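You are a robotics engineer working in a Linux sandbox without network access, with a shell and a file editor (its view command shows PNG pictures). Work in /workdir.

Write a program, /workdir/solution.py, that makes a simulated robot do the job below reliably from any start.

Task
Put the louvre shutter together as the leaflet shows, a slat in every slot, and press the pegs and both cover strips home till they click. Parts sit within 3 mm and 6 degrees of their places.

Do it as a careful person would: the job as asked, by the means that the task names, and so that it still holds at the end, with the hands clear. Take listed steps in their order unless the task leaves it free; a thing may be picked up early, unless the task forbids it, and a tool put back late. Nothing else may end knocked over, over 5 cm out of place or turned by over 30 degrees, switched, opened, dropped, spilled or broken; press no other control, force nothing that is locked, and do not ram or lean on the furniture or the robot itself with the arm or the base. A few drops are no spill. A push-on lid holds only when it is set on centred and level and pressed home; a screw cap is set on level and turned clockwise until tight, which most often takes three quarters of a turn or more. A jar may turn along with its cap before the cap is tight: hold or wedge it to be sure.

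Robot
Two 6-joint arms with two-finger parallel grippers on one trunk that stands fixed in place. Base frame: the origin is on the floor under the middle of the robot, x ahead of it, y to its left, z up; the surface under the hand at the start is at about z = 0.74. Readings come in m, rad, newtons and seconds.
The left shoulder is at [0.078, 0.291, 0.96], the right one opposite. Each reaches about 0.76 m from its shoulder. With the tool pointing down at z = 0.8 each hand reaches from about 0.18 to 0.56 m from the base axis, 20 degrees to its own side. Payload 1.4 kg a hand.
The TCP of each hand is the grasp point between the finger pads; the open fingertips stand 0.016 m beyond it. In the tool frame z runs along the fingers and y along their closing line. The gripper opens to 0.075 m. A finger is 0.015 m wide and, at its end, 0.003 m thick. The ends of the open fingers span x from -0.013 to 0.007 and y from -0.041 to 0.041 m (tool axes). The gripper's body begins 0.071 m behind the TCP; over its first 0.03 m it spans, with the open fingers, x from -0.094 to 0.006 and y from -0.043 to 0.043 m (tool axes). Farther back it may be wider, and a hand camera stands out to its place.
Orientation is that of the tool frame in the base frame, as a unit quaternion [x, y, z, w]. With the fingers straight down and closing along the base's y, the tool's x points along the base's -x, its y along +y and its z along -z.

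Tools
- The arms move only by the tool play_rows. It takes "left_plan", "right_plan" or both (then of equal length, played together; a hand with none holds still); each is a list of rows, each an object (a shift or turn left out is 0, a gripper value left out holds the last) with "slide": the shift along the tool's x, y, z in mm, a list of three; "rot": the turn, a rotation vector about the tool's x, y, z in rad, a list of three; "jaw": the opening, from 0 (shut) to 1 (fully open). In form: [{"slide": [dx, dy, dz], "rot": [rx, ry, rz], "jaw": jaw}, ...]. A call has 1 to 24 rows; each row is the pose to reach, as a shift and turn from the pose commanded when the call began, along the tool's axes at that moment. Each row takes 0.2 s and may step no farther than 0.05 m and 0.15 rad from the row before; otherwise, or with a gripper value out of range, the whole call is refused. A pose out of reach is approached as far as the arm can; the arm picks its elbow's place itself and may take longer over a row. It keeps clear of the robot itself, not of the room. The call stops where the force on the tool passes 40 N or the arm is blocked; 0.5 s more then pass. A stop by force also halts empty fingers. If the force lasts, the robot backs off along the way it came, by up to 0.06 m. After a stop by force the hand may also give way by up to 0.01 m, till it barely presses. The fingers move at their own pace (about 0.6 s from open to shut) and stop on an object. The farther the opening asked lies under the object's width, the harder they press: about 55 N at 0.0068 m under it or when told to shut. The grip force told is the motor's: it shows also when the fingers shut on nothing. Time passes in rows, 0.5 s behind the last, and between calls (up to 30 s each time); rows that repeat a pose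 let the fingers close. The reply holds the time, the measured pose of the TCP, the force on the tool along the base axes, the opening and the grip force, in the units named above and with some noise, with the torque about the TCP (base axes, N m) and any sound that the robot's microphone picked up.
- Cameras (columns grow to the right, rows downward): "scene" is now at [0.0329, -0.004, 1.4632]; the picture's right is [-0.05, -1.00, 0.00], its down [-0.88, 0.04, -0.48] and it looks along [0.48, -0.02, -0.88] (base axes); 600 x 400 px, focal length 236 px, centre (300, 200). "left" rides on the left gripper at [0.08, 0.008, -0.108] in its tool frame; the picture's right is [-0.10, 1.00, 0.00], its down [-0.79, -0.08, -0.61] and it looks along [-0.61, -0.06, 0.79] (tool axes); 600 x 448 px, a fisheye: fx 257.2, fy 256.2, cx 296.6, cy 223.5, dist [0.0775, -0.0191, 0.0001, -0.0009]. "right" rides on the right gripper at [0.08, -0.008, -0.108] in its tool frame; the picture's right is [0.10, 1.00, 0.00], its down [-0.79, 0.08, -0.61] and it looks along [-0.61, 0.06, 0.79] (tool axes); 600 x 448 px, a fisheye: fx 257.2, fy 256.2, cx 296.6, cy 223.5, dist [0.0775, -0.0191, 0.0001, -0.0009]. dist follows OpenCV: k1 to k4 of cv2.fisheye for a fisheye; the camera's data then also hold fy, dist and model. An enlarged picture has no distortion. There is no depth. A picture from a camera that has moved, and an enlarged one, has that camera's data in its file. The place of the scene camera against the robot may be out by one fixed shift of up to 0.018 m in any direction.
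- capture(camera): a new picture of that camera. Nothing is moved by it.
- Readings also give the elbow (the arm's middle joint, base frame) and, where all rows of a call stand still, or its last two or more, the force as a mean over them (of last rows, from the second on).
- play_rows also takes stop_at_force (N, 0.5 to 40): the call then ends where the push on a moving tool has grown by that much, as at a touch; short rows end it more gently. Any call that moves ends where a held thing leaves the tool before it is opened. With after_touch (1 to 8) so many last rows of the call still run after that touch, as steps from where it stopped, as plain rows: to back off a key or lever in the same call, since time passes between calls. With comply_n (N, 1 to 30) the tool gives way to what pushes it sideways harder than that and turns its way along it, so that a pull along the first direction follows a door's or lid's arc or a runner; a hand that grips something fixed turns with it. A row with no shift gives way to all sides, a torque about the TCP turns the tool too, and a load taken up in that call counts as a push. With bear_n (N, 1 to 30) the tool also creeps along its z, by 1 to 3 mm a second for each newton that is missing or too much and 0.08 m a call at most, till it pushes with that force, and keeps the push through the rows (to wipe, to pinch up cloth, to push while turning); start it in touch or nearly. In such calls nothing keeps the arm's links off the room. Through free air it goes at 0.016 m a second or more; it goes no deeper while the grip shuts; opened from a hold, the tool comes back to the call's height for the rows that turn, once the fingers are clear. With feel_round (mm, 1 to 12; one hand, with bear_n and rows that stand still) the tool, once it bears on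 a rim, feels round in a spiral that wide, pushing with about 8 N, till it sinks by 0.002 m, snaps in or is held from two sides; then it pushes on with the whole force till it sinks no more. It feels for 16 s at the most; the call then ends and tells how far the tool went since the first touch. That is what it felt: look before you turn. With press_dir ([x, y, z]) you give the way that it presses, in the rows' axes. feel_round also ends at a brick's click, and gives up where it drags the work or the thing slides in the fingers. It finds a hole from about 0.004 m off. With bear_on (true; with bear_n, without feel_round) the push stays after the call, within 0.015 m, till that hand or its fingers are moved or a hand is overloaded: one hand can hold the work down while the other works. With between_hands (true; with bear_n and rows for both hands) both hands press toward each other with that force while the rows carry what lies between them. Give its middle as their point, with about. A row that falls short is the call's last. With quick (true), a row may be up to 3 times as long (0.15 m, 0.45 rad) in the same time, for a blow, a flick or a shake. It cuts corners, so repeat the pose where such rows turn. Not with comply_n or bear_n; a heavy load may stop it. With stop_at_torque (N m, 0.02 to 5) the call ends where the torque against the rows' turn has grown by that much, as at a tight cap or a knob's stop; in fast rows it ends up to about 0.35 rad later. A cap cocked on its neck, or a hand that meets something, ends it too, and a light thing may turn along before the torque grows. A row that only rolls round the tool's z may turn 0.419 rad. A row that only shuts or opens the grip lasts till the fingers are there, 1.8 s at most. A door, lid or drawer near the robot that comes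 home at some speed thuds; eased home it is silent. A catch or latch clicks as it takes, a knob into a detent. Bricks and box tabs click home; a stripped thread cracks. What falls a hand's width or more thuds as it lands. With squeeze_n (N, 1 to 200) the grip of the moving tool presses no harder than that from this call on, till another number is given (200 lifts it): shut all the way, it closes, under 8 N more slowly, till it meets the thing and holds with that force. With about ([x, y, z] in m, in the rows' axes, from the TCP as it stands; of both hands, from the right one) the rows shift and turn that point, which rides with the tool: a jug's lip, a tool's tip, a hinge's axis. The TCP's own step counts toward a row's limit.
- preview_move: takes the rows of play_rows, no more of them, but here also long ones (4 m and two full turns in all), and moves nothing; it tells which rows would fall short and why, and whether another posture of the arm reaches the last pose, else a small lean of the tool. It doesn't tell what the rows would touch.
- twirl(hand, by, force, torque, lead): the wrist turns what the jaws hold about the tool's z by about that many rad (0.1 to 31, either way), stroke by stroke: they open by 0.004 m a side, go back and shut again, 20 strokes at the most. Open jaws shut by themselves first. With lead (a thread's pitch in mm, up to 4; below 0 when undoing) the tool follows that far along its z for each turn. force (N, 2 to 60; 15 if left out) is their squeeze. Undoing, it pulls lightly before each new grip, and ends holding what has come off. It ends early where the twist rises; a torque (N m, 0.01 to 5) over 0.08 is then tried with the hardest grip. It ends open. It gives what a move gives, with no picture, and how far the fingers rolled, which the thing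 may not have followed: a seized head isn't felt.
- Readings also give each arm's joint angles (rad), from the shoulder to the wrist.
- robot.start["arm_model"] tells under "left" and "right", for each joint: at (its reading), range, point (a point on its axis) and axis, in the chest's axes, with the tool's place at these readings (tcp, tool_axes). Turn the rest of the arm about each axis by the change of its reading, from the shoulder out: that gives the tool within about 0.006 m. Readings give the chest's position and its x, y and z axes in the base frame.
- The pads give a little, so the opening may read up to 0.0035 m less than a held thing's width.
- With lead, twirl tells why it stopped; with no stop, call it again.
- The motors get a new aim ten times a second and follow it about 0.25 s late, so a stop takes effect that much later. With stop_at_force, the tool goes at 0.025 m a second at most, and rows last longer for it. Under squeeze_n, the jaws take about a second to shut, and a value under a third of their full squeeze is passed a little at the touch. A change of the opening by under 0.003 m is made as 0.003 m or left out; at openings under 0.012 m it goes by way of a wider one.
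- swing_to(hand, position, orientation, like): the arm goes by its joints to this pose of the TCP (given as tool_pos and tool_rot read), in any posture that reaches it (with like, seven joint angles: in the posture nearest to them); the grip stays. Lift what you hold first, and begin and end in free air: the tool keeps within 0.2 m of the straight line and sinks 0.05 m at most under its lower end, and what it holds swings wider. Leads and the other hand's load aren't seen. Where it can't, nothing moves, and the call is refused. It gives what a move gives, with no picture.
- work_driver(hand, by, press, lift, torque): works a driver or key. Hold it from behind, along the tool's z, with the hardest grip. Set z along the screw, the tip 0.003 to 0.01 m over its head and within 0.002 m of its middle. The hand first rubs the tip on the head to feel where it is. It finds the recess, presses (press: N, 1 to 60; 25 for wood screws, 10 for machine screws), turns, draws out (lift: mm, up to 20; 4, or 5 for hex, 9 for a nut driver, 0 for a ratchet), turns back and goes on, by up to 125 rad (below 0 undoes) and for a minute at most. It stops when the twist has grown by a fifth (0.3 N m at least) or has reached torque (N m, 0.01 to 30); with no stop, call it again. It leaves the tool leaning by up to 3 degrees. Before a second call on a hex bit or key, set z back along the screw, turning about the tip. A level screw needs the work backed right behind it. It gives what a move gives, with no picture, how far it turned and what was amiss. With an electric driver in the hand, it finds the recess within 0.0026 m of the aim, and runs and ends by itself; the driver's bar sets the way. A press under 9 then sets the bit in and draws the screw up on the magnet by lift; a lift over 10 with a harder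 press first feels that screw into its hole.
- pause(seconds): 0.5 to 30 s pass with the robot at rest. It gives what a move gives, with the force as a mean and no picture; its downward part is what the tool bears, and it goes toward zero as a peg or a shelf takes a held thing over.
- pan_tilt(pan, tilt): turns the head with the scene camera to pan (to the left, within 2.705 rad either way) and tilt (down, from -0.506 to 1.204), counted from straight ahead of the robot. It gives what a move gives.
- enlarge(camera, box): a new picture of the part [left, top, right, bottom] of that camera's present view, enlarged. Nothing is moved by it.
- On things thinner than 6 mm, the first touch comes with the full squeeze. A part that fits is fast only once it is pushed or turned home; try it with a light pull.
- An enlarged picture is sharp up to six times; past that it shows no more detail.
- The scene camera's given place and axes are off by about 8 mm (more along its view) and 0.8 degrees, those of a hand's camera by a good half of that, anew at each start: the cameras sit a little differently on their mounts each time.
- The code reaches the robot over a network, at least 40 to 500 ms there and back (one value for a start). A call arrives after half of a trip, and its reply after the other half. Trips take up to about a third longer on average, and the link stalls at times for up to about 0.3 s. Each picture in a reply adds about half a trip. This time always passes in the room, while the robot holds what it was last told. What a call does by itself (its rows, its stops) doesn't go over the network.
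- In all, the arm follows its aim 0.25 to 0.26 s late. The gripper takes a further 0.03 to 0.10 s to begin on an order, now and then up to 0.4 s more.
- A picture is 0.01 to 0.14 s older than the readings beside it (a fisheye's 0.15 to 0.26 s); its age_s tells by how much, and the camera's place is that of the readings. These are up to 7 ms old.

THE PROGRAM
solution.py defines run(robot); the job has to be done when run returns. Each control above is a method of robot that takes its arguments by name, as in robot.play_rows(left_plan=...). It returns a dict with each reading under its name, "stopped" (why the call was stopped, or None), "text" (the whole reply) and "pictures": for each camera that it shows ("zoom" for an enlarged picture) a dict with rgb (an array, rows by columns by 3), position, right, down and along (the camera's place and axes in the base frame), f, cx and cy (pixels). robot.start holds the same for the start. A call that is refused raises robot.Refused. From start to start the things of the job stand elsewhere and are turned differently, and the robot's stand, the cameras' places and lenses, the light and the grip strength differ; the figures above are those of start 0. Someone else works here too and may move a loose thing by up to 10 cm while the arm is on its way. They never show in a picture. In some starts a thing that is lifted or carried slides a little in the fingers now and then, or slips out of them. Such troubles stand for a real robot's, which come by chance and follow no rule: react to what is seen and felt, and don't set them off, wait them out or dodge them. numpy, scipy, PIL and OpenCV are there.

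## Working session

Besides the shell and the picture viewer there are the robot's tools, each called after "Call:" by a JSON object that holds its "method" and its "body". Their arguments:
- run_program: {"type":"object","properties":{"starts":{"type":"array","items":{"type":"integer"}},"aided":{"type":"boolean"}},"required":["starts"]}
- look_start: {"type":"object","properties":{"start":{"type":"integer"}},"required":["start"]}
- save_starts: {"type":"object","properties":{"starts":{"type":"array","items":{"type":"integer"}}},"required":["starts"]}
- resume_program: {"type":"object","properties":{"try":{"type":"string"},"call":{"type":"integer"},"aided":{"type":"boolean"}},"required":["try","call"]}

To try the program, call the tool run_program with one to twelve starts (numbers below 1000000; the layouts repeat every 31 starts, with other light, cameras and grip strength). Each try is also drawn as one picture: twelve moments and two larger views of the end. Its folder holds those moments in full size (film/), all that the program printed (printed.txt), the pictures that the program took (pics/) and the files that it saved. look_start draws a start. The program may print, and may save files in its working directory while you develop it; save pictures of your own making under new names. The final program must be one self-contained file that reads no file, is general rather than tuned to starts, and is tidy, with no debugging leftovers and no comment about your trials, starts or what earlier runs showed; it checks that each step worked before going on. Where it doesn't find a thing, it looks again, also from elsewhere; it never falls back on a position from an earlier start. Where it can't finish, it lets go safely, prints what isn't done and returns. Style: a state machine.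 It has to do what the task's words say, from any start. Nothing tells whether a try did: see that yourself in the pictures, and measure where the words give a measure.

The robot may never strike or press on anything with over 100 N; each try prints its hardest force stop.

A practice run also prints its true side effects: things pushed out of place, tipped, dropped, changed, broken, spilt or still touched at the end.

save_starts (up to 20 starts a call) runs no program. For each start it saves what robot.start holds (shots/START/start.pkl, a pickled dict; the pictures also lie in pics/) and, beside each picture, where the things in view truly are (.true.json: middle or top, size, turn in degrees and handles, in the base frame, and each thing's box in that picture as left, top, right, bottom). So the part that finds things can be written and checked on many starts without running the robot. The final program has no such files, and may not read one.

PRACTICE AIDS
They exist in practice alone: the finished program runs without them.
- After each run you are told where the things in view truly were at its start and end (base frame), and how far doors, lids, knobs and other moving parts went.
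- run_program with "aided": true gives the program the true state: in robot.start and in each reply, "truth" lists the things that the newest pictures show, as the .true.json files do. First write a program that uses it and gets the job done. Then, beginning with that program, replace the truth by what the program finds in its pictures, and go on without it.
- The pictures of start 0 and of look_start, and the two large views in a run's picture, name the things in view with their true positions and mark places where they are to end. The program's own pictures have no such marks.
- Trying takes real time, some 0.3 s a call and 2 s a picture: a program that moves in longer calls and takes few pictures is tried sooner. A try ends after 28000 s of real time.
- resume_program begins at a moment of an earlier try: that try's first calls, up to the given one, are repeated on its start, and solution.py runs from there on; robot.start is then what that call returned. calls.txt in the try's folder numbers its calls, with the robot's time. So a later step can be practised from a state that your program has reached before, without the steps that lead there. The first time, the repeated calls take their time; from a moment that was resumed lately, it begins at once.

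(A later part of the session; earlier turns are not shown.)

```bash
cd /workdir && cat src/e_hand.py src/f_cell.py
```

```text
# ---------------------------------------------------------------- the hands

def tool_down(yaw, position, pitch=0.0):
    """Fingers down, the camera toward the robot at yaw 0; a pitch above 0 lifts the camera."""
    return flat(*position, yaw) @ DOWN @ turn(y=pitch)


class Hand:
    """An arm with its gripper and camera; it takes true poses and works against its joints' friction."""
    FINGERS, PALM, LINKS = {s: finger_shape(s) for s in (-1, 1)}, palm_shape(), link_shapes()
    FRICTION = np.array([4.9, 7.5, 2.6, 3.5, 4.0, 3.1]) * MM
    FLEX = np.array([0.216, 0.054, 0.012, 0.025, 0.127, 0.07])
    BACKLASH = np.array([2.1, 0, 0, 0, 0, 0]) * MM
    MOST_YIELD, ARMS_APART = 0.18, 38 * MM

    def __init__(self, cell, name):
        self.cell, self.name, self.side = cell, name, SIDE[name]
        start = cell.robot.start
        self.aim = self.motors = self.motors_of(start)
        self.arm = ArmModel(cell.belief, self.side, self.aim)
        self.mount = inv(forward(self.side, self.aim)) @ camera_pose(start['pictures'][name])
        self.camera = Body(cell.belief, self.mount, np.array([5, 5, 5, 8, 8, 8]) * MM, self.arm)
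        self.view = View(start['pictures'][name], self.camera)
        self.lag, self.drag, self.backlash = np.zeros((3, 6))
        self.calibrated = self.adrift = False
        self.held = self.way_out = None
        self.rest = inverse(self.side, tool_down(0, (0.19, 0.3 * self.side, 1.0), -0.15))
        self.rest[0] = 0.0 if name == 'left' else -1.0
        self.read(start)

    def motors_of(self, reply):
        """The joint readings, refined by the finer reading of the tool's place."""
        q = np.delete(reply[self.name + '_joint angles'], 2)
        links = chain(self.side, q)
        J = joint_twists(self.side, links, links[-1][:3, 3])[:3]
        return q + J.T @ np.linalg.solve(J @ J.T + 0.01 * np.eye(3), reply[self.name + '_tool_pos'] - links[-1][:3, 3])

    def sense(self, motors):
        """The links stay behind their motors by backlash, and by flex under the motors' torque."""
        self.backlash = np.clip(self.backlash + 0.8 * (motors - self.motors), -self.BACKLASH, self.BACKLASH)
        self.motors = motors
        self.arm.read(motors - self.FLEX * (self.aim - motors) - self.backlash)

    def read(self, reply):
        self.sense(self.motors_of(reply))
        self.width, self.force = reply[self.name + '_grip_width'], np.array(reply[self.name + '_force'])

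    def tool(self):
        return self.arm.world()

    def span(self):
        """How thick the held part is between the pads."""
        return 2 * self.held.shape.half[np.abs(self.held.T[1, :3]).argmax()]

    def holds(self):
        return -3.5 * MM < self.width - self.span() < 2 * MM

    def doubt_grip(self, sigma):
        """Allows for the held part having moved between the pads."""
        self.held.doubt(sigma, squared(inv(self.held.T) @ shift(z=8 * MM)))

    def solids(self):
        """Shapes and poses of everything on this arm that can hide something."""
        T, pad = self.tool(), (self.span() if self.held else self.width) / 2
        return ([(shape, T @ shift(y=s * pad)) for s, shape in self.FINGERS.items()]
                + [(self.PALM, T)] + [(shape, self.arm.links[i]) for i, shape in self.LINKS.items()])

    def spheres(self, T, q, opening):
        """Centres (N, spheres, 3) and radii of spheres round the hand and the arm, for N poses."""
        local = SPHERES[:, :3] + np.multiply.outer(np.broadcast_to(opening, len(T)), np.outer(SPHERES[:, 4], EY) / 2)
        hand = local @ T[:, :3, :3].transpose(0, 2, 1) + T[:, None, :3, 3]
        q = q + self.arm.bias(self.arm.load)
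        out = np.stack([np.cos(q[:, 0]), -self.side * np.sin(q[:, 0]), 0 * q[:, 0]], -1)
        upper, fore = (out * np.sin(a)[:, None] + EZ * np.cos(a)[:, None]
                       for a in (q[:, 1], q[:, 1] + q[:, 2] - FOREARM_BEND))
        elbow = arm_base(self.side) + 0.02 * out + UPPER_ARM * upper
        arm = np.stack([elbow - 0.09 * upper] + [elbow + FOREARM * fore * k / 3 for k in range(4)], 1)
        return np.concatenate([hand, apply(self.arm.seat(), arm)], 1), np.r_[SPHERES[:, 3], [0.062] * 5]

    def bulk(self, T=None):
        """Centres and radii of spheres that the other arm has to keep out of, now or at another pose."""
        T = self.tool() if T is None else T
        centres, radii = self.spheres(T[None], self.arm.rough_joints(T[None]), self.width)
        load = apply(T @ self.held.T, self.held.shape.hull()) if self.held else np.zeros((0, 3))
        return np.vstack([centres[0], load]), np.r_[radii + self.ARMS_APART, [15 * MM] * len(load)]

    def would_see(self, T, points):
        """The share of some points that the camera has in view, above the gripper, at tool poses (..., 4, 4)."""
        cameras = T @ self.mount
        pixels = self.view.lens((points - cameras[..., None, :3, 3]) @ cameras[..., :3, :3])
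        return (self.view.shows(pixels, 30) & (pixels[..., 1] < 0.68 * self.view.size[1])).mean(-1)

    def play(self, aims, jaw=None, step=35 * MM, hold=1, **options):
        """Runs the motors' aim through joint angles; tells whether it got through unstopped."""
        path = []
        for a, b in zip([self.aim] + list(aims), aims):
            for count in itertools.count(1):
                part = [a + (b - a) * i / count for i in range(count + 1)]
                poses = [forward(self.side, q) for q in part]
                moves = np.array([twist(A, B) for A, B in zip(poses, poses[1:])])
                if norm(moves[:, :3]).max() <= step and norm(moves[:, 3:]).max() <= min(0.14, 8 * step):
                    break
            path += part[1:]
        jaw_row = 2 * len(path) // 3
        path += path[-1:] * hold
        for first in range(0, len(path), 24):
            part, origin = path[first:first + 24], forward(self.side, self.aim)
            moves = [twist(origin, forward(self.side, q)) for q in part]
            rows = [{'slide': (d[:3] / MM).tolist(), 'rot': d[3:].tolist()} for d in moves]
            if jaw is not None and first <= jaw_row < first + 24:
                rows[jaw_row - first]['jaw'] = float(np.clip(jaw / OPENING, 0, 1))
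            reply = self.cell.call('play_rows', **{self.name + '_plan': rows}, **options)
            ended = bool(reply['stopped']) or 'out of reach' in reply['text']
            self.aim = self.aim_shown(reply) if ended else part[-1]
            self.adrift |= ended
            for hand in self.cell.hands:
                hand.read(reply)
            if ended:
                return False
        return True

    def aim_shown(self, reply):
        """Where the motors aim after a call that ended early, by their readings and the force they bear."""
        motors, force = self.motors_of(reply), np.array(reply[self.name + '_force'])
        return motors + self.lag + (self.give(-force) if norm(force) > 4 else self.give(self.weight() * EZ))

    def weight(self):
        return self.held.weight if self.held else 0.0

    def give(self, force):
        """How far the soft joints yield to a force on the tool."""
        return force @ joint_twists(self.side, self.arm.links, self.tool()[:3, 3])[:3] / STIFFNESS * (1 + self.FLEX)

    def drive(self, goals, force=0 * EZ, **how):
        """Goes through joint readings, aiming ahead for friction and load, and beyond for a push."""
        if self.adrift and norm(self.force) < 4:
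            self.aim = self.arm.q + self.lag + self.give(self.weight() * EZ) + self.FRICTION * self.drag
            self.adrift = False
        give, aims = self.give(force + self.weight() * EZ), []
        give *= self.MOST_YIELD / max(np.abs(give).max(), self.MOST_YIELD)
        for goal, last in zip(goals, [self.arm.q] + goals):
            self.drag = np.clip(self.drag + (goal - last) / 0.001, -1, 1)
            aims.append(goal + self.lag + give + self.FRICTION * self.drag)
        return self.play(aims, **how)

    def go(self, goals, learn=0.85, **how):
        """Goes through joint readings in the open, and learns how far the joints stay behind there."""
        if not self.drive(goals, **how):
            raise Setback(f'the {self.name} hand was stopped on its way')
        behind = (goals[-1] - self.arm.q) * (np.abs(self.drag) > 0.9)
        self.lag = np.clip(self.lag + learn * behind, -0.05, 0.05)
        self.adrift |= learn > 0 and np.abs(behind).max() > 0.06

    def straight(self, poses, pace):
        """Joint readings along straight lines through some poses."""
        goals = []
        for A, B in zip([self.tool()] + list(poses), poses):
            d = twist(A, B)
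            count = int(np.ceil(max(norm(d[:3]) / pace, norm(d[3:]) / 0.1, 1)))
            goals += [self.arm.joints_for(between(A, B, (i + 1) / count)) for i in range(count)]
        return goals

    def line(self, *poses, pace=10 * MM, learn=0.5, **how):
        self.go(self.straight(poses, pace), learn, step=pace + 6 * MM, **how)

    def push(self, T, force):
        """Aims so far beyond a pose that the soft joints push with that force when held there."""
        return self.drive([self.arm.joints_for(T)], force, step=8 * MM)

    def relax(self):
        """Takes the push off."""
        self.drag = np.zeros(6)
        self.drive([self.arm.q], step=15 * MM)

    def grip(self, opening):
        return self.play([self.aim], jaw=opening, hold=2)


# ---------------------------------------------------------------- the robot and what it sees

PALE = {'stile', 'rail', 'slat', 'strip'}


class Part(Body):
    """A part of the kit or a stand; `seat` is its place in the shutter once it has been put there."""

    def __init__(self, belief, name, shape, grasps=None):
        super().__init__(belief, np.eye(4), np.zeros(6), None, shape, name)
        self.grasps, self.found, self.seat, self.origin = grasps, False, None, None
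        self.weight, self.bulky = 8 * shape.half.prod() * 5000, shape.half.min() > 10 * MM

    def known(self):
        return self.found and (not isinstance(self.parent, Part) or self.parent.known())

    def place(self, parent, T, sigma):
        """Sets its pose in the room, and lets it ride on a parent from now on."""
        self.put(parent, T if parent is None else inv(parent.world()) @ T, sigma)

    def shoved(self, sigma):
        """Allows for its having moved along and about the room's axes."""
        self.doubt(sigma, pose(self.world()[:3, :3].T))


class Seat:
    """A place in the shutter: a pose on a host stile, the way in, and how far the part goes along it."""

    def __init__(self, name, host, local, way, depth, mouths=()):
        self.name, self.host, self.local, self.way, self.depth = name, host, local, np.array(way), depth * MM
        self.mouths, self.part, self.turn = np.array(mouths), None, np.eye(4)
        self.done, self.snaps, self.presses = False, 0, 0

    def fill(self, part):
        self.part, part.seat = part, self

    def vacate(self):
        self.part.seat = self.part = None
        self.done, self.snaps, self.presses = False, 0, 0

    def direction(self):
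        return self.host.world()[:3, :3] @ self.way

    def outside(self, distance):
        """The shift, in the seat's own axes, of a part that still has that far to go."""
        return shift(*-distance * self.way @ self.local[:3, :3])


class Kit:
    """The parts, the stands that they come in, and the seats in the order of the leaflet.

    `drawn` tells how far the slat rack has been drawn toward the robot.
    """
    IN_HOLDER, IN_RACK, ON_TRESTLE = np.array([(0.4, 0.4, 0.3, 15, 15, 0), (1.5, 0.5, 0.2, 20, 2, 8),
                                               (1.5, 1.5, 1, 2, 2, 10)]) * MM

    def __init__(self, belief):
        def parts(count, name, shape, grasps, *details):
            grasps = grasps(shape, *details)
            return [Part(belief, name, shape, grasps) for _ in range(count)]

        places = (0, -30, 30, -60, 60, -90, 90, -120, 120)
        self.stiles = [parts(1, 'stile', stile_shape(side), bar_grasps, places, False)[0] for side in (1, -1)]
        self.rails = parts(2, 'rail', rail_shape(), bar_grasps, (0, -20, 20, -40, 40), True)
        self.pegs = parts(4, 'peg', peg_shape(), peg_grasps)
        self.slats = parts(9, 'slat', slat_shape(), slat_grasps)
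        self.strips = parts(2, 'strip', strip_shape(), strip_grasps)
        self.holder = parts(1, 'peg holder', stand_shape((68, 20, 11), solid=True), bar_grasps, (0,), False)[0]
        self.rack = Part(belief, 'slat rack', stand_shape((52, 160, 12)))
        self.trestle = Part(belief, 'strip rack', stand_shape((56, 46, 8)))
        self.stock(self.holder, self.pegs, (32, 0, 0), 14.5, self.IN_HOLDER)
        self.stock(self.rack, self.slats, (0, 33, 0), 16, self.IN_RACK)
        self.stock(self.trestle, self.strips, (0, 57, 0), 13, self.ON_TRESTLE)
        self.bars, self.drawn = self.stiles + self.rails, 0.0
        self.pieces = self.bars + self.pegs + self.slats + self.strips
        self.parts = self.pieces + [self.holder, self.rack, self.trestle]
        first, second = self.stiles
        across, slant = turn(z=np.pi / 2), turn(y=SLOT_SLANT)
        self.seats = [Seat('stile', first, np.eye(4), -EZ, 0)]
        ends = (RAIL_X, -RAIL_X)
        self.seats += [Seat('rail', first, shift(x, -STILE_Y) @ across, EY, 26, [(x, 0, 0)]) for x in ends]
        self.seats += [Seat('stile', first, shift(y=-2 * STILE_Y), EY, 26, [(x, -2 * STILE_Y, 0) for x in ends])]
        self.seats += [Seat('peg', stile, shift(x, side * (PEG_Y - STILE_Y), 8 * MM), -EZ, 28.5)
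                       for x in ends for stile, side in ((first, 1), (second, -1))]
        self.seats += [Seat('slat', first, shift(x, -STILE_Y, 16 * MM) @ slant @ shift(z=-19.33 * MM) @ across,
                            -slant[:3, 2], 38) for x in SLOT_X]
        self.seats += [Seat('strip', stile, shift(0, side * (PIN_Y - STILE_Y), 21 * MM), -EZ, 10)
                       for stile, side in ((first, 1), (second, -1))]
        self.frame_seats, self.slat_seats = self.seats[:4], self.seats[8:17]

    @staticmethod
    def stock(stand, parts, pitch, height, sigma):
        """Sets parts in a row on their stand; pitch and height are in mm."""
        for k, part in enumerate(parts):
            place = np.array(pitch) * (k - (len(parts) - 1) / 2) + height * EZ
            part.put(stand, shift(*place * MM), sigma)
            part.found, part.origin = True, (stand, part.T)

    def carried_by(self, parent):
        return [part for part in self.parts if part.parent is parent]

    def lose(self, part):
        """Notes that a part has to be searched for; the frame's bars are only ever lost together."""
        if part.seat and part not in self.bars:
            part.seat.vacate()
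        if not part.seat:
            part.place(None, part.world(), on_plane(4 * MM, 0.03))
            part.found = False

    def planned(self, seat):
        """A seat's pose on the first stile, in a true frame."""
        return seat.local if seat.host is self.stiles[0] else self.seats[3].local @ seat.local

    def seat_pose(self, seat, square=True):
        """Where a part belongs, given the frame as it truly lies; the second stile may follow askew rails."""
        first, second = self.stiles
        T = seat.host.world() @ seat.local
        if seat is self.frame_seats[3] and not square:
            tips = [apply(inv(T) @ rail.world(), [(s * 86 * MM, 0, 0) for s in (-1, 1)]) for rail in self.rails]
            return T @ shift(np.mean([ends[ends[:, 1].argmin(), 0] for ends in tips]))
        if seat in self.slat_seats:
            other = second.world() @ shift(y=2 * STILE_Y) @ seat.local
            skew = (inv(first.world()) @ second.world())[0, 3] / (2 * STILE_Y)
            return pose(rot((0, 0, skew)) @ T[:3, :3], (T + other)[:3, 3] / 2)
        return T

    def to_go(self, seat, part):
        """How far the hindmost end of a part still has to go into a seat."""
        span = {'stile': RAIL_X, 'slat': 60 * MM, 'strip': PIN_X}.get(part.name, 0)
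        ends = apply(part.world(), [(s * span, 0, 0) for s in (-1, 1)])
        return ((self.seat_pose(seat)[:3, 3] - ends) @ seat.direction()).max()

    def skew(self, seat, part):
        """How far a bar in a seat is turned on the bench from where it belongs."""
        return abs(twist(self.seat_pose(seat) @ seat.turn, part.world())[5])

    def suiting(self, seat):
        if seat.name == 'stile':
            return [self.stiles[seat is not self.seats[0]]]
        return [part for part in self.parts if part.name == seat.name]

    def layout(self, *without):
        return {part: part.world() for part in self.parts if part.known() and part not in without}


class Cell:
    """The link to the robot, with the belief about its arms, its cameras and the parts."""

    def __init__(self, robot):
        self.robot, self.belief, self.snaps = robot, Belief(), 0
        self.left, self.right = self.hands = [Hand(self, name) for name in SIDE]
        self.kit = Kit(self.belief)
        self.head = self.overview = None

    def other(self, hand):
        return self.left if hand is self.right else self.right

    def call(self, control, **arguments):
        reply = getattr(self.robot, control)(**arguments)
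        self.snaps += len(re.findall('snap|click', str(reply.get('heard'))))
        return reply

    def picture(self, camera, box=None):
        if box is None:
            return self.robot.capture(camera=camera)['pictures'][camera]
        return self.robot.enlarge(camera=camera, box=[int(v) for v in box])['pictures']['zoom']

    def hand_view(self, hand, points=None):
        """The whole picture of a hand's camera, or one enlarged round some points."""
        box = None
        if points is not None:
            pixels = hand.view.project(points)
            span = np.clip(np.ptp(pixels, axis=0).max(), 120, 320)
            low = np.clip((pixels.min(0) + pixels.max(0) - span) / 2, 0, hand.view.size - span)
            box = np.r_[low, low + span]
        picture = self.picture(hand.name, box)
        q = inverse(hand.side, camera_pose(picture) @ inv(hand.mount))
        if np.abs(q - hand.motors).max() < 0.02:
            hand.sense(q)
        return View(picture, hand.camera)

    def scene_view(self, points=None):
        """The whole scene picture, or one enlarged round some points."""
        if points is None:
            picture = self.picture('scene')
            if self.head is None:
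                mount = Body(self.belief, flat(*picture['position'], 0), np.array([0, 0, 12, 14, 14, 0]) * MM)
                self.head = Body(self.belief, inv(mount.T) @ camera_pose(picture), np.zeros(6), mount)
            self.overview = View(picture, self.head)
            return self.overview
        pixels, size = self.overview.project(points), self.overview.size
        span = size * np.clip((np.ptp(pixels, axis=0) / size).max(), 1 / 6, 1)
        low = np.clip((pixels.min(0) + pixels.max(0) - span) / 2, 0, size - span)
        return View(self.picture('scene', np.r_[low, low + span]), self.head)

    def fit(self, view, body):
        """Fits a body to a picture, leaving out edges that are hidden or lie before wood of the same shade."""
        others = [(part.shape, T, -0.3 * MM, {'slat'} != {body.name, part.name} <= PALE)
                  for part, T in self.kit.layout(body).items()]
        for hand in self.hands:
            margin = 6 * MM if view.camera is not hand.camera else 0.2 * MM if body is hand.held else 0.7 * MM
            others += [(shape, T, margin, False) for shape, T in hand.solids()]
        return Fit(view, body, others).solve()

    def see(self, view, body, least=None):
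        """Looks for a body near where it is believed to be; tells whether it is there, or None if it is hidden."""
        fit, least = self.fit(view, body), least or (0.45 if body.name == 'slat' else 0.55)
        SEEN.append(f'{body.name}:{fit.score:.2f}/{fit.count}/{norm(fit.offset[:3]) * 1e3:.1f}')  #dbg
        if fit.score >= least:
            fit.accept()
        return fit.score >= least or (None if fit.count < 30 else False)

    def find_fingers(self, hand):
        """Finds how the hand's camera sits, from the outline of the open fingers."""
        jaws = Body(self.belief, np.eye(4), np.zeros(6), hand.arm, open_jaws_shape())
        fit = Fit(self.hand_view(hand, apply(hand.tool(), 1.15 * jaws.shape.edges[:, 0])), jaws, []).solve()
        if fit.score > 0.4:
            fit.accept()
        return fit.score > 0.4
```

```bash
cd /workdir && cat src/g_survey.py src/h_plan.py
```

```text
# ---------------------------------------------------------------- the survey with the scene camera

BAR_Z = TABLE + 16 * MM
ROUGH = on_plane(4 * MM, 0.03)


class Survey:
    """Confirms the parts that are known and searches the bench for the others."""

    def __init__(self, cell):
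        self.cell, self.kit = cell, cell.kit
        overview = cell.scene_view()
        self.tiles = [cell.scene_view([(x, y, BAR_Z) for x in (0.2, 0.86) for y in span])
                      for span in ((-0.1, 0.52), (-0.64, -0.02))]
        self.views = self.tiles + [overview]
        self.confirm()
        self.find_stiles()
        self.find_rails()
        self.find_holder()
        self.find_row(self.kit.rack, (0, 1, 0))
        self.find_row(self.kit.trestle, LIGHT_ON_DARK)
        self.bench = Bench(self.views, [apply(T, block(part.shape.half)) for part, T in self.kit.layout().items()])

    def view_of(self, part):
        points = apply(part.world(), block(part.shape.half))
        return max(self.tiles, key=lambda view: view.shows(view.project(points)).mean())

    def close_view(self, part):
        return self.cell.scene_view(apply(part.world(), block(part.shape.half + 15 * MM)))

    def see(self, part, least=0.5):
        """Looks for a part, or for a stand by the parts in it."""
        if part.shape.pieces:
            return self.cell.see(self.view_of(part), part, least)
        parts = self.kit.carried_by(part)
        if parts and np.mean([self.cell.fit(self.view_of(p), p).score for p in parts[::3] + parts[-1:]]) < least - 0.05:
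            return False
        for p in parts:
            self.cell.see(self.view_of(p), p, least - 0.1)
        return True

    def confirm(self):
        for part in self.kit.carried_by(None):
            if part.found:
                part.shoved(on_plane(2 * MM, 0.01))
                part.found = self.see(part)

    def rectangles(self, z, colour, half, count, **more):
        """Poses of likely tops of things at height z that are not part of a bar that is known."""
        known = [(T, part.shape.half) for part, T in self.kit.layout().items() if part in self.kit.bars]
        found = find_bars(top_view(self.views, z), colour, 2 * half[0], 2 * half[1], count, **more)
        return [flat(x, y, z, yaw) for _, x, y, yaw in found
                if all(box_distance(np.array([x, y, BAR_Z]), *box) > 0 for box in known)]

    def best_of(self, part, poses, least):
        """Puts a part at the pose that fits the picture best."""
        fits = []
        for T in poses:
            part.place(None, T, ROUGH)
            fits.append((self.cell.fit(self.view_of(part), part).score, T))
            if fits[-1][0] > 0.85:
                break
        score, T = max(fits, key=lambda fit: fit[0], default=(0, part.world()))
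        part.place(None, T, ROUGH)
        part.found = score > least and self.see(part, least)
        return part.found

    def end_notch(self, view, T, side):
        """How much more the top is marked at the last slot's notch than at the other end."""
        patch = np.array([(x, -side * y, 16) for x in np.linspace(-3, 3, 5) for y in (12, 14, 16)]) * MM
        marks = []
        for x in (SLOT_X[-1], -SLOT_X[-1]):
            notch, face = (sample(view.rgb[..., 1], view.project(apply(T, patch + (x, side * y, 0)))[None])
                           for y in (0, 20 * MM))
            marks.append(np.abs(notch / np.median(face) - 1).mean())
        return marks[0] - marks[1]

    def find_stiles(self):
        """The two stiles are mirror images; they differ in the end at which the last slot comes out."""
        missing = [stile for stile in self.kit.stiles if not stile.found]
        for T in self.rectangles(BAR_Z + 16 * MM, LIGHT_ON_DARK, missing[0].shape.half, 5) if missing else ():
            probe, side = missing[0], 1 if missing[0] is self.kit.stiles[0] else -1
            fits = []
            for flip in (np.eye(4), HALF_TURN):
                probe.place(None, T @ shift(z=-16 * MM) @ flip, ROUGH)
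                fits.append((self.cell.fit(self.view_of(probe), probe).score, probe.world()))
            if self.best_of(probe, [max(fits, key=lambda fit: fit[0])[1]], 0.55):
                view = self.close_view(probe)
                self.cell.see(view, probe)
                if self.end_notch(view, probe.world(), side) < 0:
                    probe.found = False
                    if len(missing) == 1 or not self.best_of(missing[1], [probe.world() @ HALF_TURN], 0.55):
                        continue
                missing = [stile for stile in missing if not stile.found]
            if not missing:
                break

    def find_rails(self):
        missing = [rail for rail in self.kit.rails if not rail.found]
        poses = self.rectangles(BAR_Z + 16 * MM, LIGHT_ON_DARK, (0.06, 0.018), 14) if missing else []
        for rail in missing:
            if self.best_of(rail, [T @ shift(z=-16 * MM) for T in poses], 0.6):
                poses = [T for T in poses if norm((T - rail.world())[:2, 3]) > 30 * MM]

    def find_holder(self):
        """The holder is told from other blocks by the pegs that stand in it."""
        holder, pegs = self.kit.holder, self.kit.carried_by(self.kit.holder)
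        if holder.found:
            return
        poses = self.rectangles(TABLE + 22 * MM, holder.shape.colour, holder.shape.half, 12)
        for T, flip in itertools.product(poses, (np.eye(4), HALF_TURN)[:1 + (0 < len(pegs) < 4)]):
            holder.place(None, T @ shift(z=-11 * MM) @ flip, ROUGH)
            holder.found = True
            if self.cell.fit(self.view_of(holder), holder).score > 0.45:
                view = self.close_view(holder)
                if self.cell.see(view, holder) and self.standing(view, pegs):
                    return
            holder.found = False

    def standing(self, view, pegs):
        return not pegs or np.mean([self.cell.fit(view, peg).score for peg in pegs]) > 0.4

    def find_row(self, stand, colour):
        """Finds a rack by the parts that lie side by side in it."""
        parts = self.kit.carried_by(stand)
        if stand.found or not parts:
            return
        offsets, half = np.array([part.T[1, 3] for part in parts]), parts[0].shape.half
        top = parts[0].T[2, 3] + half[2]
        for side in (1, -1):
            for T in self.rectangles(TABLE + stand.shape.half[2] + top, colour, half, 3, row=side * offsets):
                stand.place(None, T @ shift(z=-top) @ turn(z=np.pi * (side < 0)), on_plane(2.5 * MM, 0.015))
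                stand.found = True
                stand.found = self.see(stand)
                if stand.found:
                    return


# ---------------------------------------------------------------- planning

TRUNK = [(shift(0.03, 0, 0.818), np.array([0.14, 0.38, 0.048]))] + [
    (shift(0.06, 0.3 * side, 0.9), np.array([0.065, 0.065, 0.05])) for side in (-1, 1)]
LOW_THINGS = TABLE + 50 * MM
FRAME_BOX = shift(y=-STILE_Y - 15 * MM), np.array([160, 118, 16]) * MM
UNFINISHED = 100
SHUT, ALL_ROUND = 0.0, np.arange(16) * np.pi / 8


def lattice(xs, ys, yaws):
    return np.array([flat(x, y, BAR_Z, yaw) for x, y, yaw in itertools.product(xs, ys, yaws)])


def spread(poses, points):
    """Points (P, 3) placed by many poses (N, 4, 4)."""
    return points @ poses[:, :3, :3].transpose(0, 2, 1) + poses[:, None, :3, 3]


def raised(q, rise, fold=0.0):
    """Joint angles with the upper arm swung back, the elbow folded, and the tool's lean kept."""
    higher = q + rise * np.array([0, -1, fold, 1 - fold, 0, 0])
    return np.clip(higher, np.minimum(q, JOINT_MIN + 0.08), np.maximum(q, JOINT_MAX - 0.08))


# A hand takes a part with a grasp, and uses a skill to bring it to a target pose, which may be that of a seat.
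Move = collections.namedtuple('Move', 'cost skill hand part grasp target seat', defaults=[None])


def dearer(move, cost):
    return move._replace(cost=move.cost + cost)


def cheapest(moves):
    return min((move for move in moves if move and np.isfinite(move.cost)), key=lambda move: move.cost, default=None)


class Planner:
    """Rates poses by the room that the joints and the hand have there, and chooses moves by that.

    A layout maps parts to their poses.
    """

    def __init__(self, cell, bench):
        self.cell, self.kit, self.bench = cell, cell.kit, bench
        self.buffers = lattice(np.arange(bench.front + 0.02, 0.62, 0.025), np.arange(-0.5, 0.2, 0.025),
                               np.arange(24) * np.pi / 12)

    def gaps(self, points, layout, avoid=None):
        """How far points are from everything on and round the bench, and from some spheres."""
        at, z = cells(points), points[..., 2]
        gap = np.minimum(np.hypot(self.bench.to_low[at], np.maximum(z - LOW_THINGS, 0)), self.bench.to_tall[at])
        gap = np.minimum(gap, z - TABLE)
        for T, half in TRUNK + [(T, part.shape.half) for part, T in layout.items()]:
            gap = np.minimum(gap, box_distance(points, T, half))
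        if avoid is not None:
            gap = np.minimum(gap, (norm(points[..., None, :] - avoid[0]) - avoid[1]).min(-1))
        return gap

    def clearance(self, hand, T, q, opening, layout, touched=(), avoid=None):
        """The least gap round an arm at N poses; its fingers may be at the touched parts."""
        centres, radii = hand.spheres(T, q, opening)
        gap = self.gaps(centres, {part: U for part, U in layout.items() if part not in touched}, avoid) - radii
        body = radii > 2 * MM
        for part in set(touched) & set(layout):
            gap[:, body] = np.minimum(gap[:, body], box_distance(centres[:, body], layout[part], part.shape.half)
                                      - radii[body] + 4 * MM)
        return gap.min(-1)

    def route(self, hand, goal):
        """The lowest way through joint angles to a goal that keeps clear of everything."""
        start, layout, part = hand.arm.q, self.kit.layout(hand.held), hand.held
        avoid, best = self.cell.other(hand).bulk(), []
        for rise, fold in ((0, 0), (0.15, 0), (0.3, 0.3), (0.5, 0.6), (0.7, 1.2)):
            stops = [raised(start, rise, fold), raised(goal, rise, fold), goal][0 if rise else 2:]
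            q = np.vstack([np.linspace(a, b, 12) for a, b in zip([start] + stops, stops)])
            T = np.array([hand.arm.pose_at(angles) for angles in q])
            gap = self.clearance(hand, T, q, hand.width, layout, avoid=avoid)
            if part:
                gap = np.minimum(gap, self.gaps(spread(T @ part.T, part.shape.hull()), layout, avoid).min(-1))
            ends = np.minimum(norm(T[:, :3, 3] - T[0, :3, 3]) / 5 + min(gap[0], 0),
                              norm(T[:, :3, 3] - T[-1, :3, 3]) / 5 + min(gap[-1], 0))
            best.append(((gap - np.minimum(ends, 22 * MM)).min(), stops))
            if best[-1][0] >= 0:
                break
        print('route', np.round([b[0] for b in best], 3)) if best[-1][0] < 0 else None  #dbg
        return max(best, key=lambda route: route[0])[1]

    def rate(self, hand, T, away, least, layout=None, opening=SHUT, **more):
        """The cost of tool poses (..., 4, 4), each with a second pose that the tool also has to reach."""
        q = hand.arm.rough_joints(T)
        room = np.minimum(leeway(q), leeway(hand.arm.rough_joints(away)) + 0.03)
        cost = np.where(room > least, 0.15 / np.maximum(room, least), np.inf)
        fine = np.isfinite(cost)
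        if layout is not None and fine.any():
            gap = self.clearance(hand, T[fine], q[fine], np.broadcast_to(opening, fine.shape)[fine], layout, **more)
            cost[fine] += np.where(gap > 0, 3 * MM / (np.abs(gap) + 2 * MM), np.inf)
        return cost

    def taking(self, hand, part, T, layout=None):
        """Costs (..., turns, grasps) of taking a part at poses (..., 4, 4)."""
        grasps = part.grasps
        tools = T[..., None, None, :, :] @ grasps.turns[:, None] @ grasps.taken
        return grasps.cost + self.rate(hand, tools, shift(z=30 * MM) @ tools, 0.1, layout, grasps.opening,
                                       touched=[part])

    def placing(self, hand, part, T, seat=None, layout=None, held=None):
        """Costs (..., turns, grasps) of bringing a part to poses (..., 4, 4) on the bench or in a seat."""
        grasps, free = part.grasps, seat is None or not seat.depth
        held = grasps.held if held is None else held
        tools = T[..., None, None, :, :] @ grasps.turns[:, None] @ held
        away = shift(z=30 * MM) @ T if free else T @ seat.outside(seat.depth + 10 * MM)
        away = away[..., None, None, :, :] @ grasps.turns[:, None] @ held
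        touched = [] if part.bulky else [p for p in layout or () if p.seat]
        cost = self.rate(hand, tools, away, 0.11 if free else 0.13, layout, 2 * part.shape.half[1] + 12 * MM,
                         touched=touched)
        if seat in self.kit.frame_seats[1:3]:
            ready = seat.local @ seat.outside(seat.depth) @ grasps.turns[:, None] @ held
            cost += 1.5 * (1 - hand.would_see(ready, seat.mouths))
        return cost

    def transfer(self, part, layout, target, seat=None):
        """The best move of a part to a pose, if there is one."""
        rest, moves = {p: T for p, T in layout.items() if p is not part}, []
        if part in self.kit.bars and self.crowding(part, target, seat, rest):
            return None
        for hand in self.cell.hands:
            first = self.taking(hand, part, layout[part], layout)
            if np.isinf(first).all():
                continue
            last = self.placing(hand, part, target, seat, rest)
            costs = first + last.min(0)
            grasp, end = part.grasps.pick(costs), part.grasps.turns[last[:, costs.min(0).argmin()].argmin()]
            move = Move(costs.min(), 'insert' if seat and seat.depth else 'lay', hand, part, grasp, target @ end, seat)
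            if seat in self.kit.frame_seats[1:] and np.isfinite(move.cost):
                bulks = [hand.bulk(target @ seat.outside(out) @ end @ grasp.held) for out in (0, seat.depth)]
                move = dearer(move, min(self.bracing(self.cell.other(hand), seat, rest, bulks)[0], 4) - 1)
            moves.append(move)
        return cheapest(moves)

    def going_on(self, hand, layout, site, seat):
        """The move that brings a held part to a seat just as it is held, if there is one."""
        part, target = hand.held, site @ self.kit.planned(seat)
        costs = self.placing(hand, part, target, seat, layout, inv(part.T)[None])[:, 0]
        return cheapest([Move(costs.min(), 'insert', hand, part, None, target @ part.grasps.turns[costs.argmin()], seat)])

    def fingering(self, hand, T, spots, costs, layout, avoid=None, watched=None, yaws=ALL_ROUND):
        """The cost and the pose of shut fingers on the best of some spots (N, 4, 4) of a part at pose T."""
        leans = np.array([0, -0.25, -0.5, 0.2])
        local = spots[:, None, None] @ [[turn(z=yaw) @ tip_grasp(0, 0, pitch) for pitch in leans] for yaw in yaws]
        cost = self.rate(hand, T @ local, shift(z=30 * MM) @ T @ local, 0.13, layout,
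                         touched=[part for part in layout if part.seat], avoid=avoid)
        cost += costs[:, None, None] + 3 * leans ** 2
        if watched is not None:
            cost += 0.6 * (1 - hand.would_see(local, watched))
        return cost.min(), local.reshape(-1, 4, 4)[cost.argmin()]

    def bracing(self, hand, seat, layout, bulks):
        """Where a hand can hold the first stile down while the other, with those bulks, fills a seat."""
        xs = np.array([-115, -85, -55, -25, 0, 25, 55, 85, 115]) * MM
        toward = np.sign(seat.local[0, 3])
        xs = xs[xs * toward > -60 * MM]
        avoid = np.vstack([bulk[0] for bulk in bulks]), np.concatenate([bulk[1] for bulk in bulks])
        return self.fingering(hand, layout[seat.host], np.array([shift(x, 5 * MM, 16 * MM) for x in xs]),
                              (6 if toward else 12) * np.abs(xs - 0.05 * toward), layout, avoid, seat.mouths)

    def crowding(self, part, target, seat, layout):
        """The loose bars that lie where a bar is to go, or in its way there."""
        poses = [target, target @ seat.outside(seat.depth + 8 * MM)] if seat else [target]
        points = spread(np.array(poses), part.shape.rim())
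        return [p for p in self.kit.bars if p in layout and not p.seat
                and box_distance(points, layout[p], p.shape.half).min() < 8 * MM]

    def floor_room(self, points, layout):
        """How far flat things, given as points (N, P, 3), are from all else and from the bench's edge."""
        gap = self.bench.room[cells(points)].min(-1)
        for part, T in layout.items():
            near = gap > 0
            gap[near] = np.minimum(gap[near], box_distance(points[near], T, part.shape.half).min(-1))
        return gap

    def set_aside(self, part, layout, site, far):
        """The best move of a bar to a free spot from which it can later be brought to its seat."""
        seat = next(seat for seat in self.kit.frame_seats if part in self.kit.suiting(seat) and not seat.part)
        rest = {p: T for p, T in layout.items() if p is not part}
        points = spread(self.buffers, part.shape.rim())
        room = np.min([self.floor_room(points, rest), self.lane_room(points, far),
                       box_distance(points, site @ FRAME_BOX[0], FRAME_BOX[1]).min(-1)], 0)
        spots, room = self.buffers[room > 14 * MM], room[room > 14 * MM]
        if seat is self.kit.frame_seats[-1] and all(rail.seat for rail in self.kit.rails):
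            on_rails = [site @ shift(0, y * MM, 32 * MM) for y in (-55, -80, -105)]
            spots, room = np.concatenate([spots, on_rails]), np.r_[room, [14 * MM] * 3]
        there = onward = np.inf
        for hand in self.cell.hands:
            first = self.taking(hand, part, layout[part], layout).min(0)
            last = self.placing(hand, part, site @ seat.local, seat).min(0)
            there = np.minimum(there, self.spot_costs(hand, part, spots, part.grasps.held, first))
            onward = np.minimum(onward, self.spot_costs(hand, part, spots, part.grasps.taken, last + part.grasps.cost))
        cost, moves = there + np.minimum(onward, 12) + 0.015 / room, []
        for k in np.argsort(cost)[:8]:
            move = self.transfer(part, layout, spots[k]) if np.isfinite(cost[k]) else None
            moves.append(move and dearer(move, min(onward[k], 12) + 0.015 / room[k]))
        return cheapest(moves)

    def spot_costs(self, hand, part, spots, tools, costs):
        """For many spots, the cost of the best of the few cheapest grasps, by reach alone."""
        few = np.argsort(costs + np.abs(part.grasps.roll))[:60]
        poses = spots[:, None, None] @ part.grasps.turns[:, None] @ tools[few]
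        return (self.rate(hand, poses, shift(z=30 * MM) @ poses, 0.13) + costs[few]).min((1, 2))

    def delivery(self, layout, site, seat):
        target = site @ self.kit.planned(seat)
        return cheapest([self.transfer(part, layout, target, seat) for part in self.kit.suiting(seat)
                         if part in layout and not part.seat])

    def is_far(self, bar, T):
        """Whether no hand can take a bar without rolling it far over."""
        easy = np.abs(bar.grasps.roll) < 0.3
        return min((self.taking(hand, bar, T) - bar.grasps.cost)[:, easy].min() for hand in self.cell.hands) > 1.35

    def far_bars(self, layout):
        """The loose bars that are far, with their poses turned so that y points away from the robot."""
        return {bar: layout[bar] @ turn(z=np.pi * (layout[bar][0, 1] < 0)) for bar in self.kit.bars
                if bar in layout and not bar.seat and self.is_far(bar, layout[bar])}

    def lane_room(self, points, far):
        """How far flat things, given as points (N, P, 3), are from the lanes along which far bars are drawn in."""
        return np.min([np.ones(len(points))] + [
            box_distance(points, T @ shift(y=-0.06), bar.shape.half + (0, 0.06, 0)).min(-1) for bar, T in far.items()], 0)

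    def raking(self, bar, T, layout):
        """The move in which the back of a finger draws a far bar toward the robot, as far as there is room."""
        stops = np.array([T @ shift(y=-way) for way in np.arange(12) * 10 * MM])
        room = self.floor_room(spread(stops, bar.shape.rim()), {p: U for p, U in layout.items() if p is not bar})
        room[0], near = 1, next((k for k, U in enumerate(stops) if not self.is_far(bar, U)), len(stops))
        stops = stops[np.minimum.accumulate(room) > 16 * MM][:near + 4]
        ways = np.array(list(itertools.product((0.55, 0.7, 0.85, 1.0, 1.1), (0, -0.2, 0.2), (0, np.pi))))
        local = np.array([shift(0, 18 * MM, 16 * MM) @ turn(x=roll) @ shift(y=4 * MM) @ turn(z=flip) @ DOWN
                          @ turn(y=pitch) for roll, pitch, flip in ways])
        moves = []
        for hand in self.cell.hands:
            costs = 2 * ways[:, 0] + 3 * ways[:, 1] ** 2 + np.maximum.accumulate([
                self.rate(hand, U @ local, shift(z=30 * MM) @ U @ local, 0.1, {**layout, bar: U}, touched=[bar])
                for U in stops])
            for k in range(3, len(stops)):
                grasp = Grasp(None, inv(layout[bar]) @ T @ local[costs[k].argmin()], None, SHUT, 0)
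                moves.append(Move(costs[k].min() + 0.4 * (near + 3 - k), 'rake', hand, bar, grasp,
                                  stops[k] @ inv(T) @ layout[bar]))
        return cheapest(moves)

    def step_forward(self, layout, site, seat):
        """Far bars are drawn in as soon as may be, as the frame could come to lie in their way."""
        rakes = [self.raking(bar, T, layout) for bar, T in self.far_bars(layout).items()]
        return cheapest(rakes) or self.delivery(layout, site, seat)

    def bar_move(self, layout, site, seat):
        """The move that fills a seat of the frame, or else one that clears the way or brings a bar nearer."""
        move = self.step_forward(layout, site, seat)
        if move and (move.cost < 6 or not move.seat):
            return move
        loose, far = [part for part in self.kit.bars if part in layout and not part.seat], self.far_bars(layout)
        wanted = [part for part in loose if part in self.kit.suiting(seat)]
        crowd = self.crowding(self.kit.suiting(seat)[0], site @ seat.local, seat, layout)
        rims = {part: apply(layout[part], part.shape.rim()) for part in loose if part not in wanted + list(far)}
        in_lanes = [part for part, rim in rims.items() if self.lane_room(rim[None], far) < 10 * MM]
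        inside = [part for part, rim in rims.items()
                  if box_distance(rim, site @ FRAME_BOX[0], FRAME_BOX[1]).min() < 10 * MM]
        groups = [wanted] if move else [[p for p in crowd if [p] != wanted], wanted, in_lanes or inside, loose]
        for group, progress in zip(groups, (not move, False, True, False)):
            options = []
            for option in filter(None, (self.set_aside(part, layout, site, far) for part in group)):
                after = self.step_forward({**layout, option.part: option.target}, site, seat)
                if (after and (not move or option.cost + 1 < move.cost)) or progress:
                    options.append(option)
            if options:
                return cheapest(options)
        return move

    def drawing(self, layout, slats):
        """Slides the rack nearer if the last of its slats is out of reach, and back once that is needless."""
        T = layout[self.kit.rack]
        way = -T[:3, 1] * np.sign(T[0, 1])

        def reach(distance):
            return min(self.taking(hand, slats[-1], shift(*distance * way) @ layout[slats[-1]]).min()
                       for hand in self.cell.hands)

        if reach(0) > 1.65:
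            distance = next((d for d in np.arange(25, 200, 10) * MM if reach(d - 10 * MM) < 1.1), 0)
        else:
            distance = -self.kit.drawn * (self.kit.drawn > 25 * MM and reach(-self.kit.drawn) < 1.3)
        moves = []
        for hand, slat in itertools.product(self.cell.hands, slats if distance else ()):
            target = shift(*distance * way) @ layout[slat]
            costs = self.taking(hand, slat, layout[slat], layout) + self.taking(hand, slat, target)
            moves.append(Move(costs.min(), 'draw', hand, slat, slat.grasps.pick(costs), target))
        return cheapest(moves)

    def slat_move(self, layout, site, seat):
        """The slats are taken from the rack's far end, so that the near ones are left to slide it by."""
        slats = sorted(self.kit.carried_by(self.kit.rack), key=lambda slat: layout[slat][0, 3])
        moves = (self.transfer(slat, layout, site @ seat.local, seat) for slat in reversed(slats))
        return slats and self.drawing(layout, slats) or next(filter(None, moves), None)

    def next_move(self, layout, site, seat):
        choose = {'stile': self.bar_move, 'rail': self.bar_move, 'slat': self.slat_move}.get(seat.name, self.delivery)
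        return choose(layout, site, seat)

    def rehearse(self, layout, site):
        """The cost of building the shutter at a site."""
        layout, cost = dict(layout), 0.0
        seats = [seat for seat in self.kit.seats if seat not in self.kit.slat_seats[1:-1]]
        for _ in range(len(seats) + 8):
            choose = self.bar_move if seats and seats[0] in self.kit.frame_seats else self.delivery
            move = seats and choose(layout, site, seats[0])
            if not move:
                break
            layout[move.part], cost = move.target, cost + move.cost + 0.5
            if move.seat:
                seats.pop(0).fill(move.part)
        for seat in self.kit.seats:
            if seat.part:
                seat.vacate()
        return cost + (UNFINISHED + 5 * len(seats) if seats else 0)

    def site_costs(self, sites, layout):
        """By reach alone, the cost of the outermost seats of each kind at many sites."""
        total = np.zeros(len(sites))
        for number in (16, 8, 18, 17, 4, 5, 6, 7, 0, 1, 2, 3):
            seat, fine = self.kit.seats[number], np.isfinite(total)
            part, cost = self.kit.suiting(seat)[0], np.full(fine.sum(), np.inf)
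            for hand in self.cell.hands:
                first = part.grasps.cost
                if part not in self.kit.bars:
                    first = np.min([self.taking(hand, p, layout[p]).min(0) for p in self.kit.suiting(seat)], 0)
                few = np.isfinite(first) & ((part.grasps.roll == 0) | (part not in self.kit.bars))
                if few.any():
                    last = self.placing(hand, part, sites[fine] @ self.kit.planned(seat), seat,
                                        held=part.grasps.held[few])
                    cost = np.minimum(cost, (last + first[few]).min((1, 2)))
            total[fine] += cost
        return total

    def best_site(self, layout, step):
        """The cost and the pose of the first stile at which the whole shutter is easiest to build."""
        sites = lattice(np.arange(self.bench.front + 0.09, 0.6, step), np.arange(-0.3, 0.2, step),
                        np.arange(0, 2 * np.pi, 11 * step)) @ shift(y=STILE_Y)
        area = np.array([(x, y, 0) for x in np.linspace(-155, 155, 12) for y in np.linspace(-200, 18, 9)]) * MM
        room = self.floor_room(spread(sites, area), {p: T for p, T in layout.items() if p not in self.kit.bars})
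        sites, room = sites[room > 10 * MM], room[room > 10 * MM]
        cost, tried = self.site_costs(sites, layout) + 0.03 / room, [(np.inf, None)]
        while np.isfinite(cost).any() and (len(tried) < 6 or (len(tried) < 10 and min(tried)[0] > UNFINISHED)):
            k = cost.argmin()
            tried.append((cost[k] + self.rehearse(layout, sites[k]), k))
            print('site', np.round((sites[k] @ shift(y=-STILE_Y))[:2, 3], 3), round(np.degrees(yaw_of(sites[k]))), round(room[k], 3), round(cost[k], 1), round(tried[-1][0], 1))  #dbg
            cost[norm((sites - sites[k]).reshape(-1, 16) * np.tile((0.1, 0.1, 0, 1), 4)) < 3 * step] = np.inf
        return min(tried)[0], sites[min(tried)[1]]

    def choose_site(self):
        """The site, and on a crowded bench the move that makes room for it by shifting the peg holder a little."""
        layout, holder = self.kit.layout(), self.kit.holder
        plans = [(*self.best_site(layout, 16 * MM), None)]
        stock = [holder] + self.kit.carried_by(holder)
        rest = {p: T for p, T in layout.items() if p not in stock}
        for way in np.array([(0, 0), (0, -35), (-25, -25), (-35, 0)]) * MM:
            moved = {p: shift(*way) @ layout[p] for p in stock}
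            move = self.transfer(holder, {**rest, holder: layout[holder]}, moved[holder]) if way.any() else None
            free = move and self.floor_room(apply(moved[holder], holder.shape.rim())[None], rest) > 8 * MM
            if min(plan[0] for plan in plans) > 0.7 * UNFINISHED and (free or not way.any()):
                cost, site = self.best_site({**rest, **moved}, 10 * MM)
                plans.append((cost + 8 * way.any(), site, move))
        cost, site, move = min(plans, key=lambda plan: plan[0])
        print('SITE', [round(plan[0]) for plan in plans])  #dbg
        if np.isinf(cost):
            raise Setback('there is no room for the shutter')
        return site, move
```

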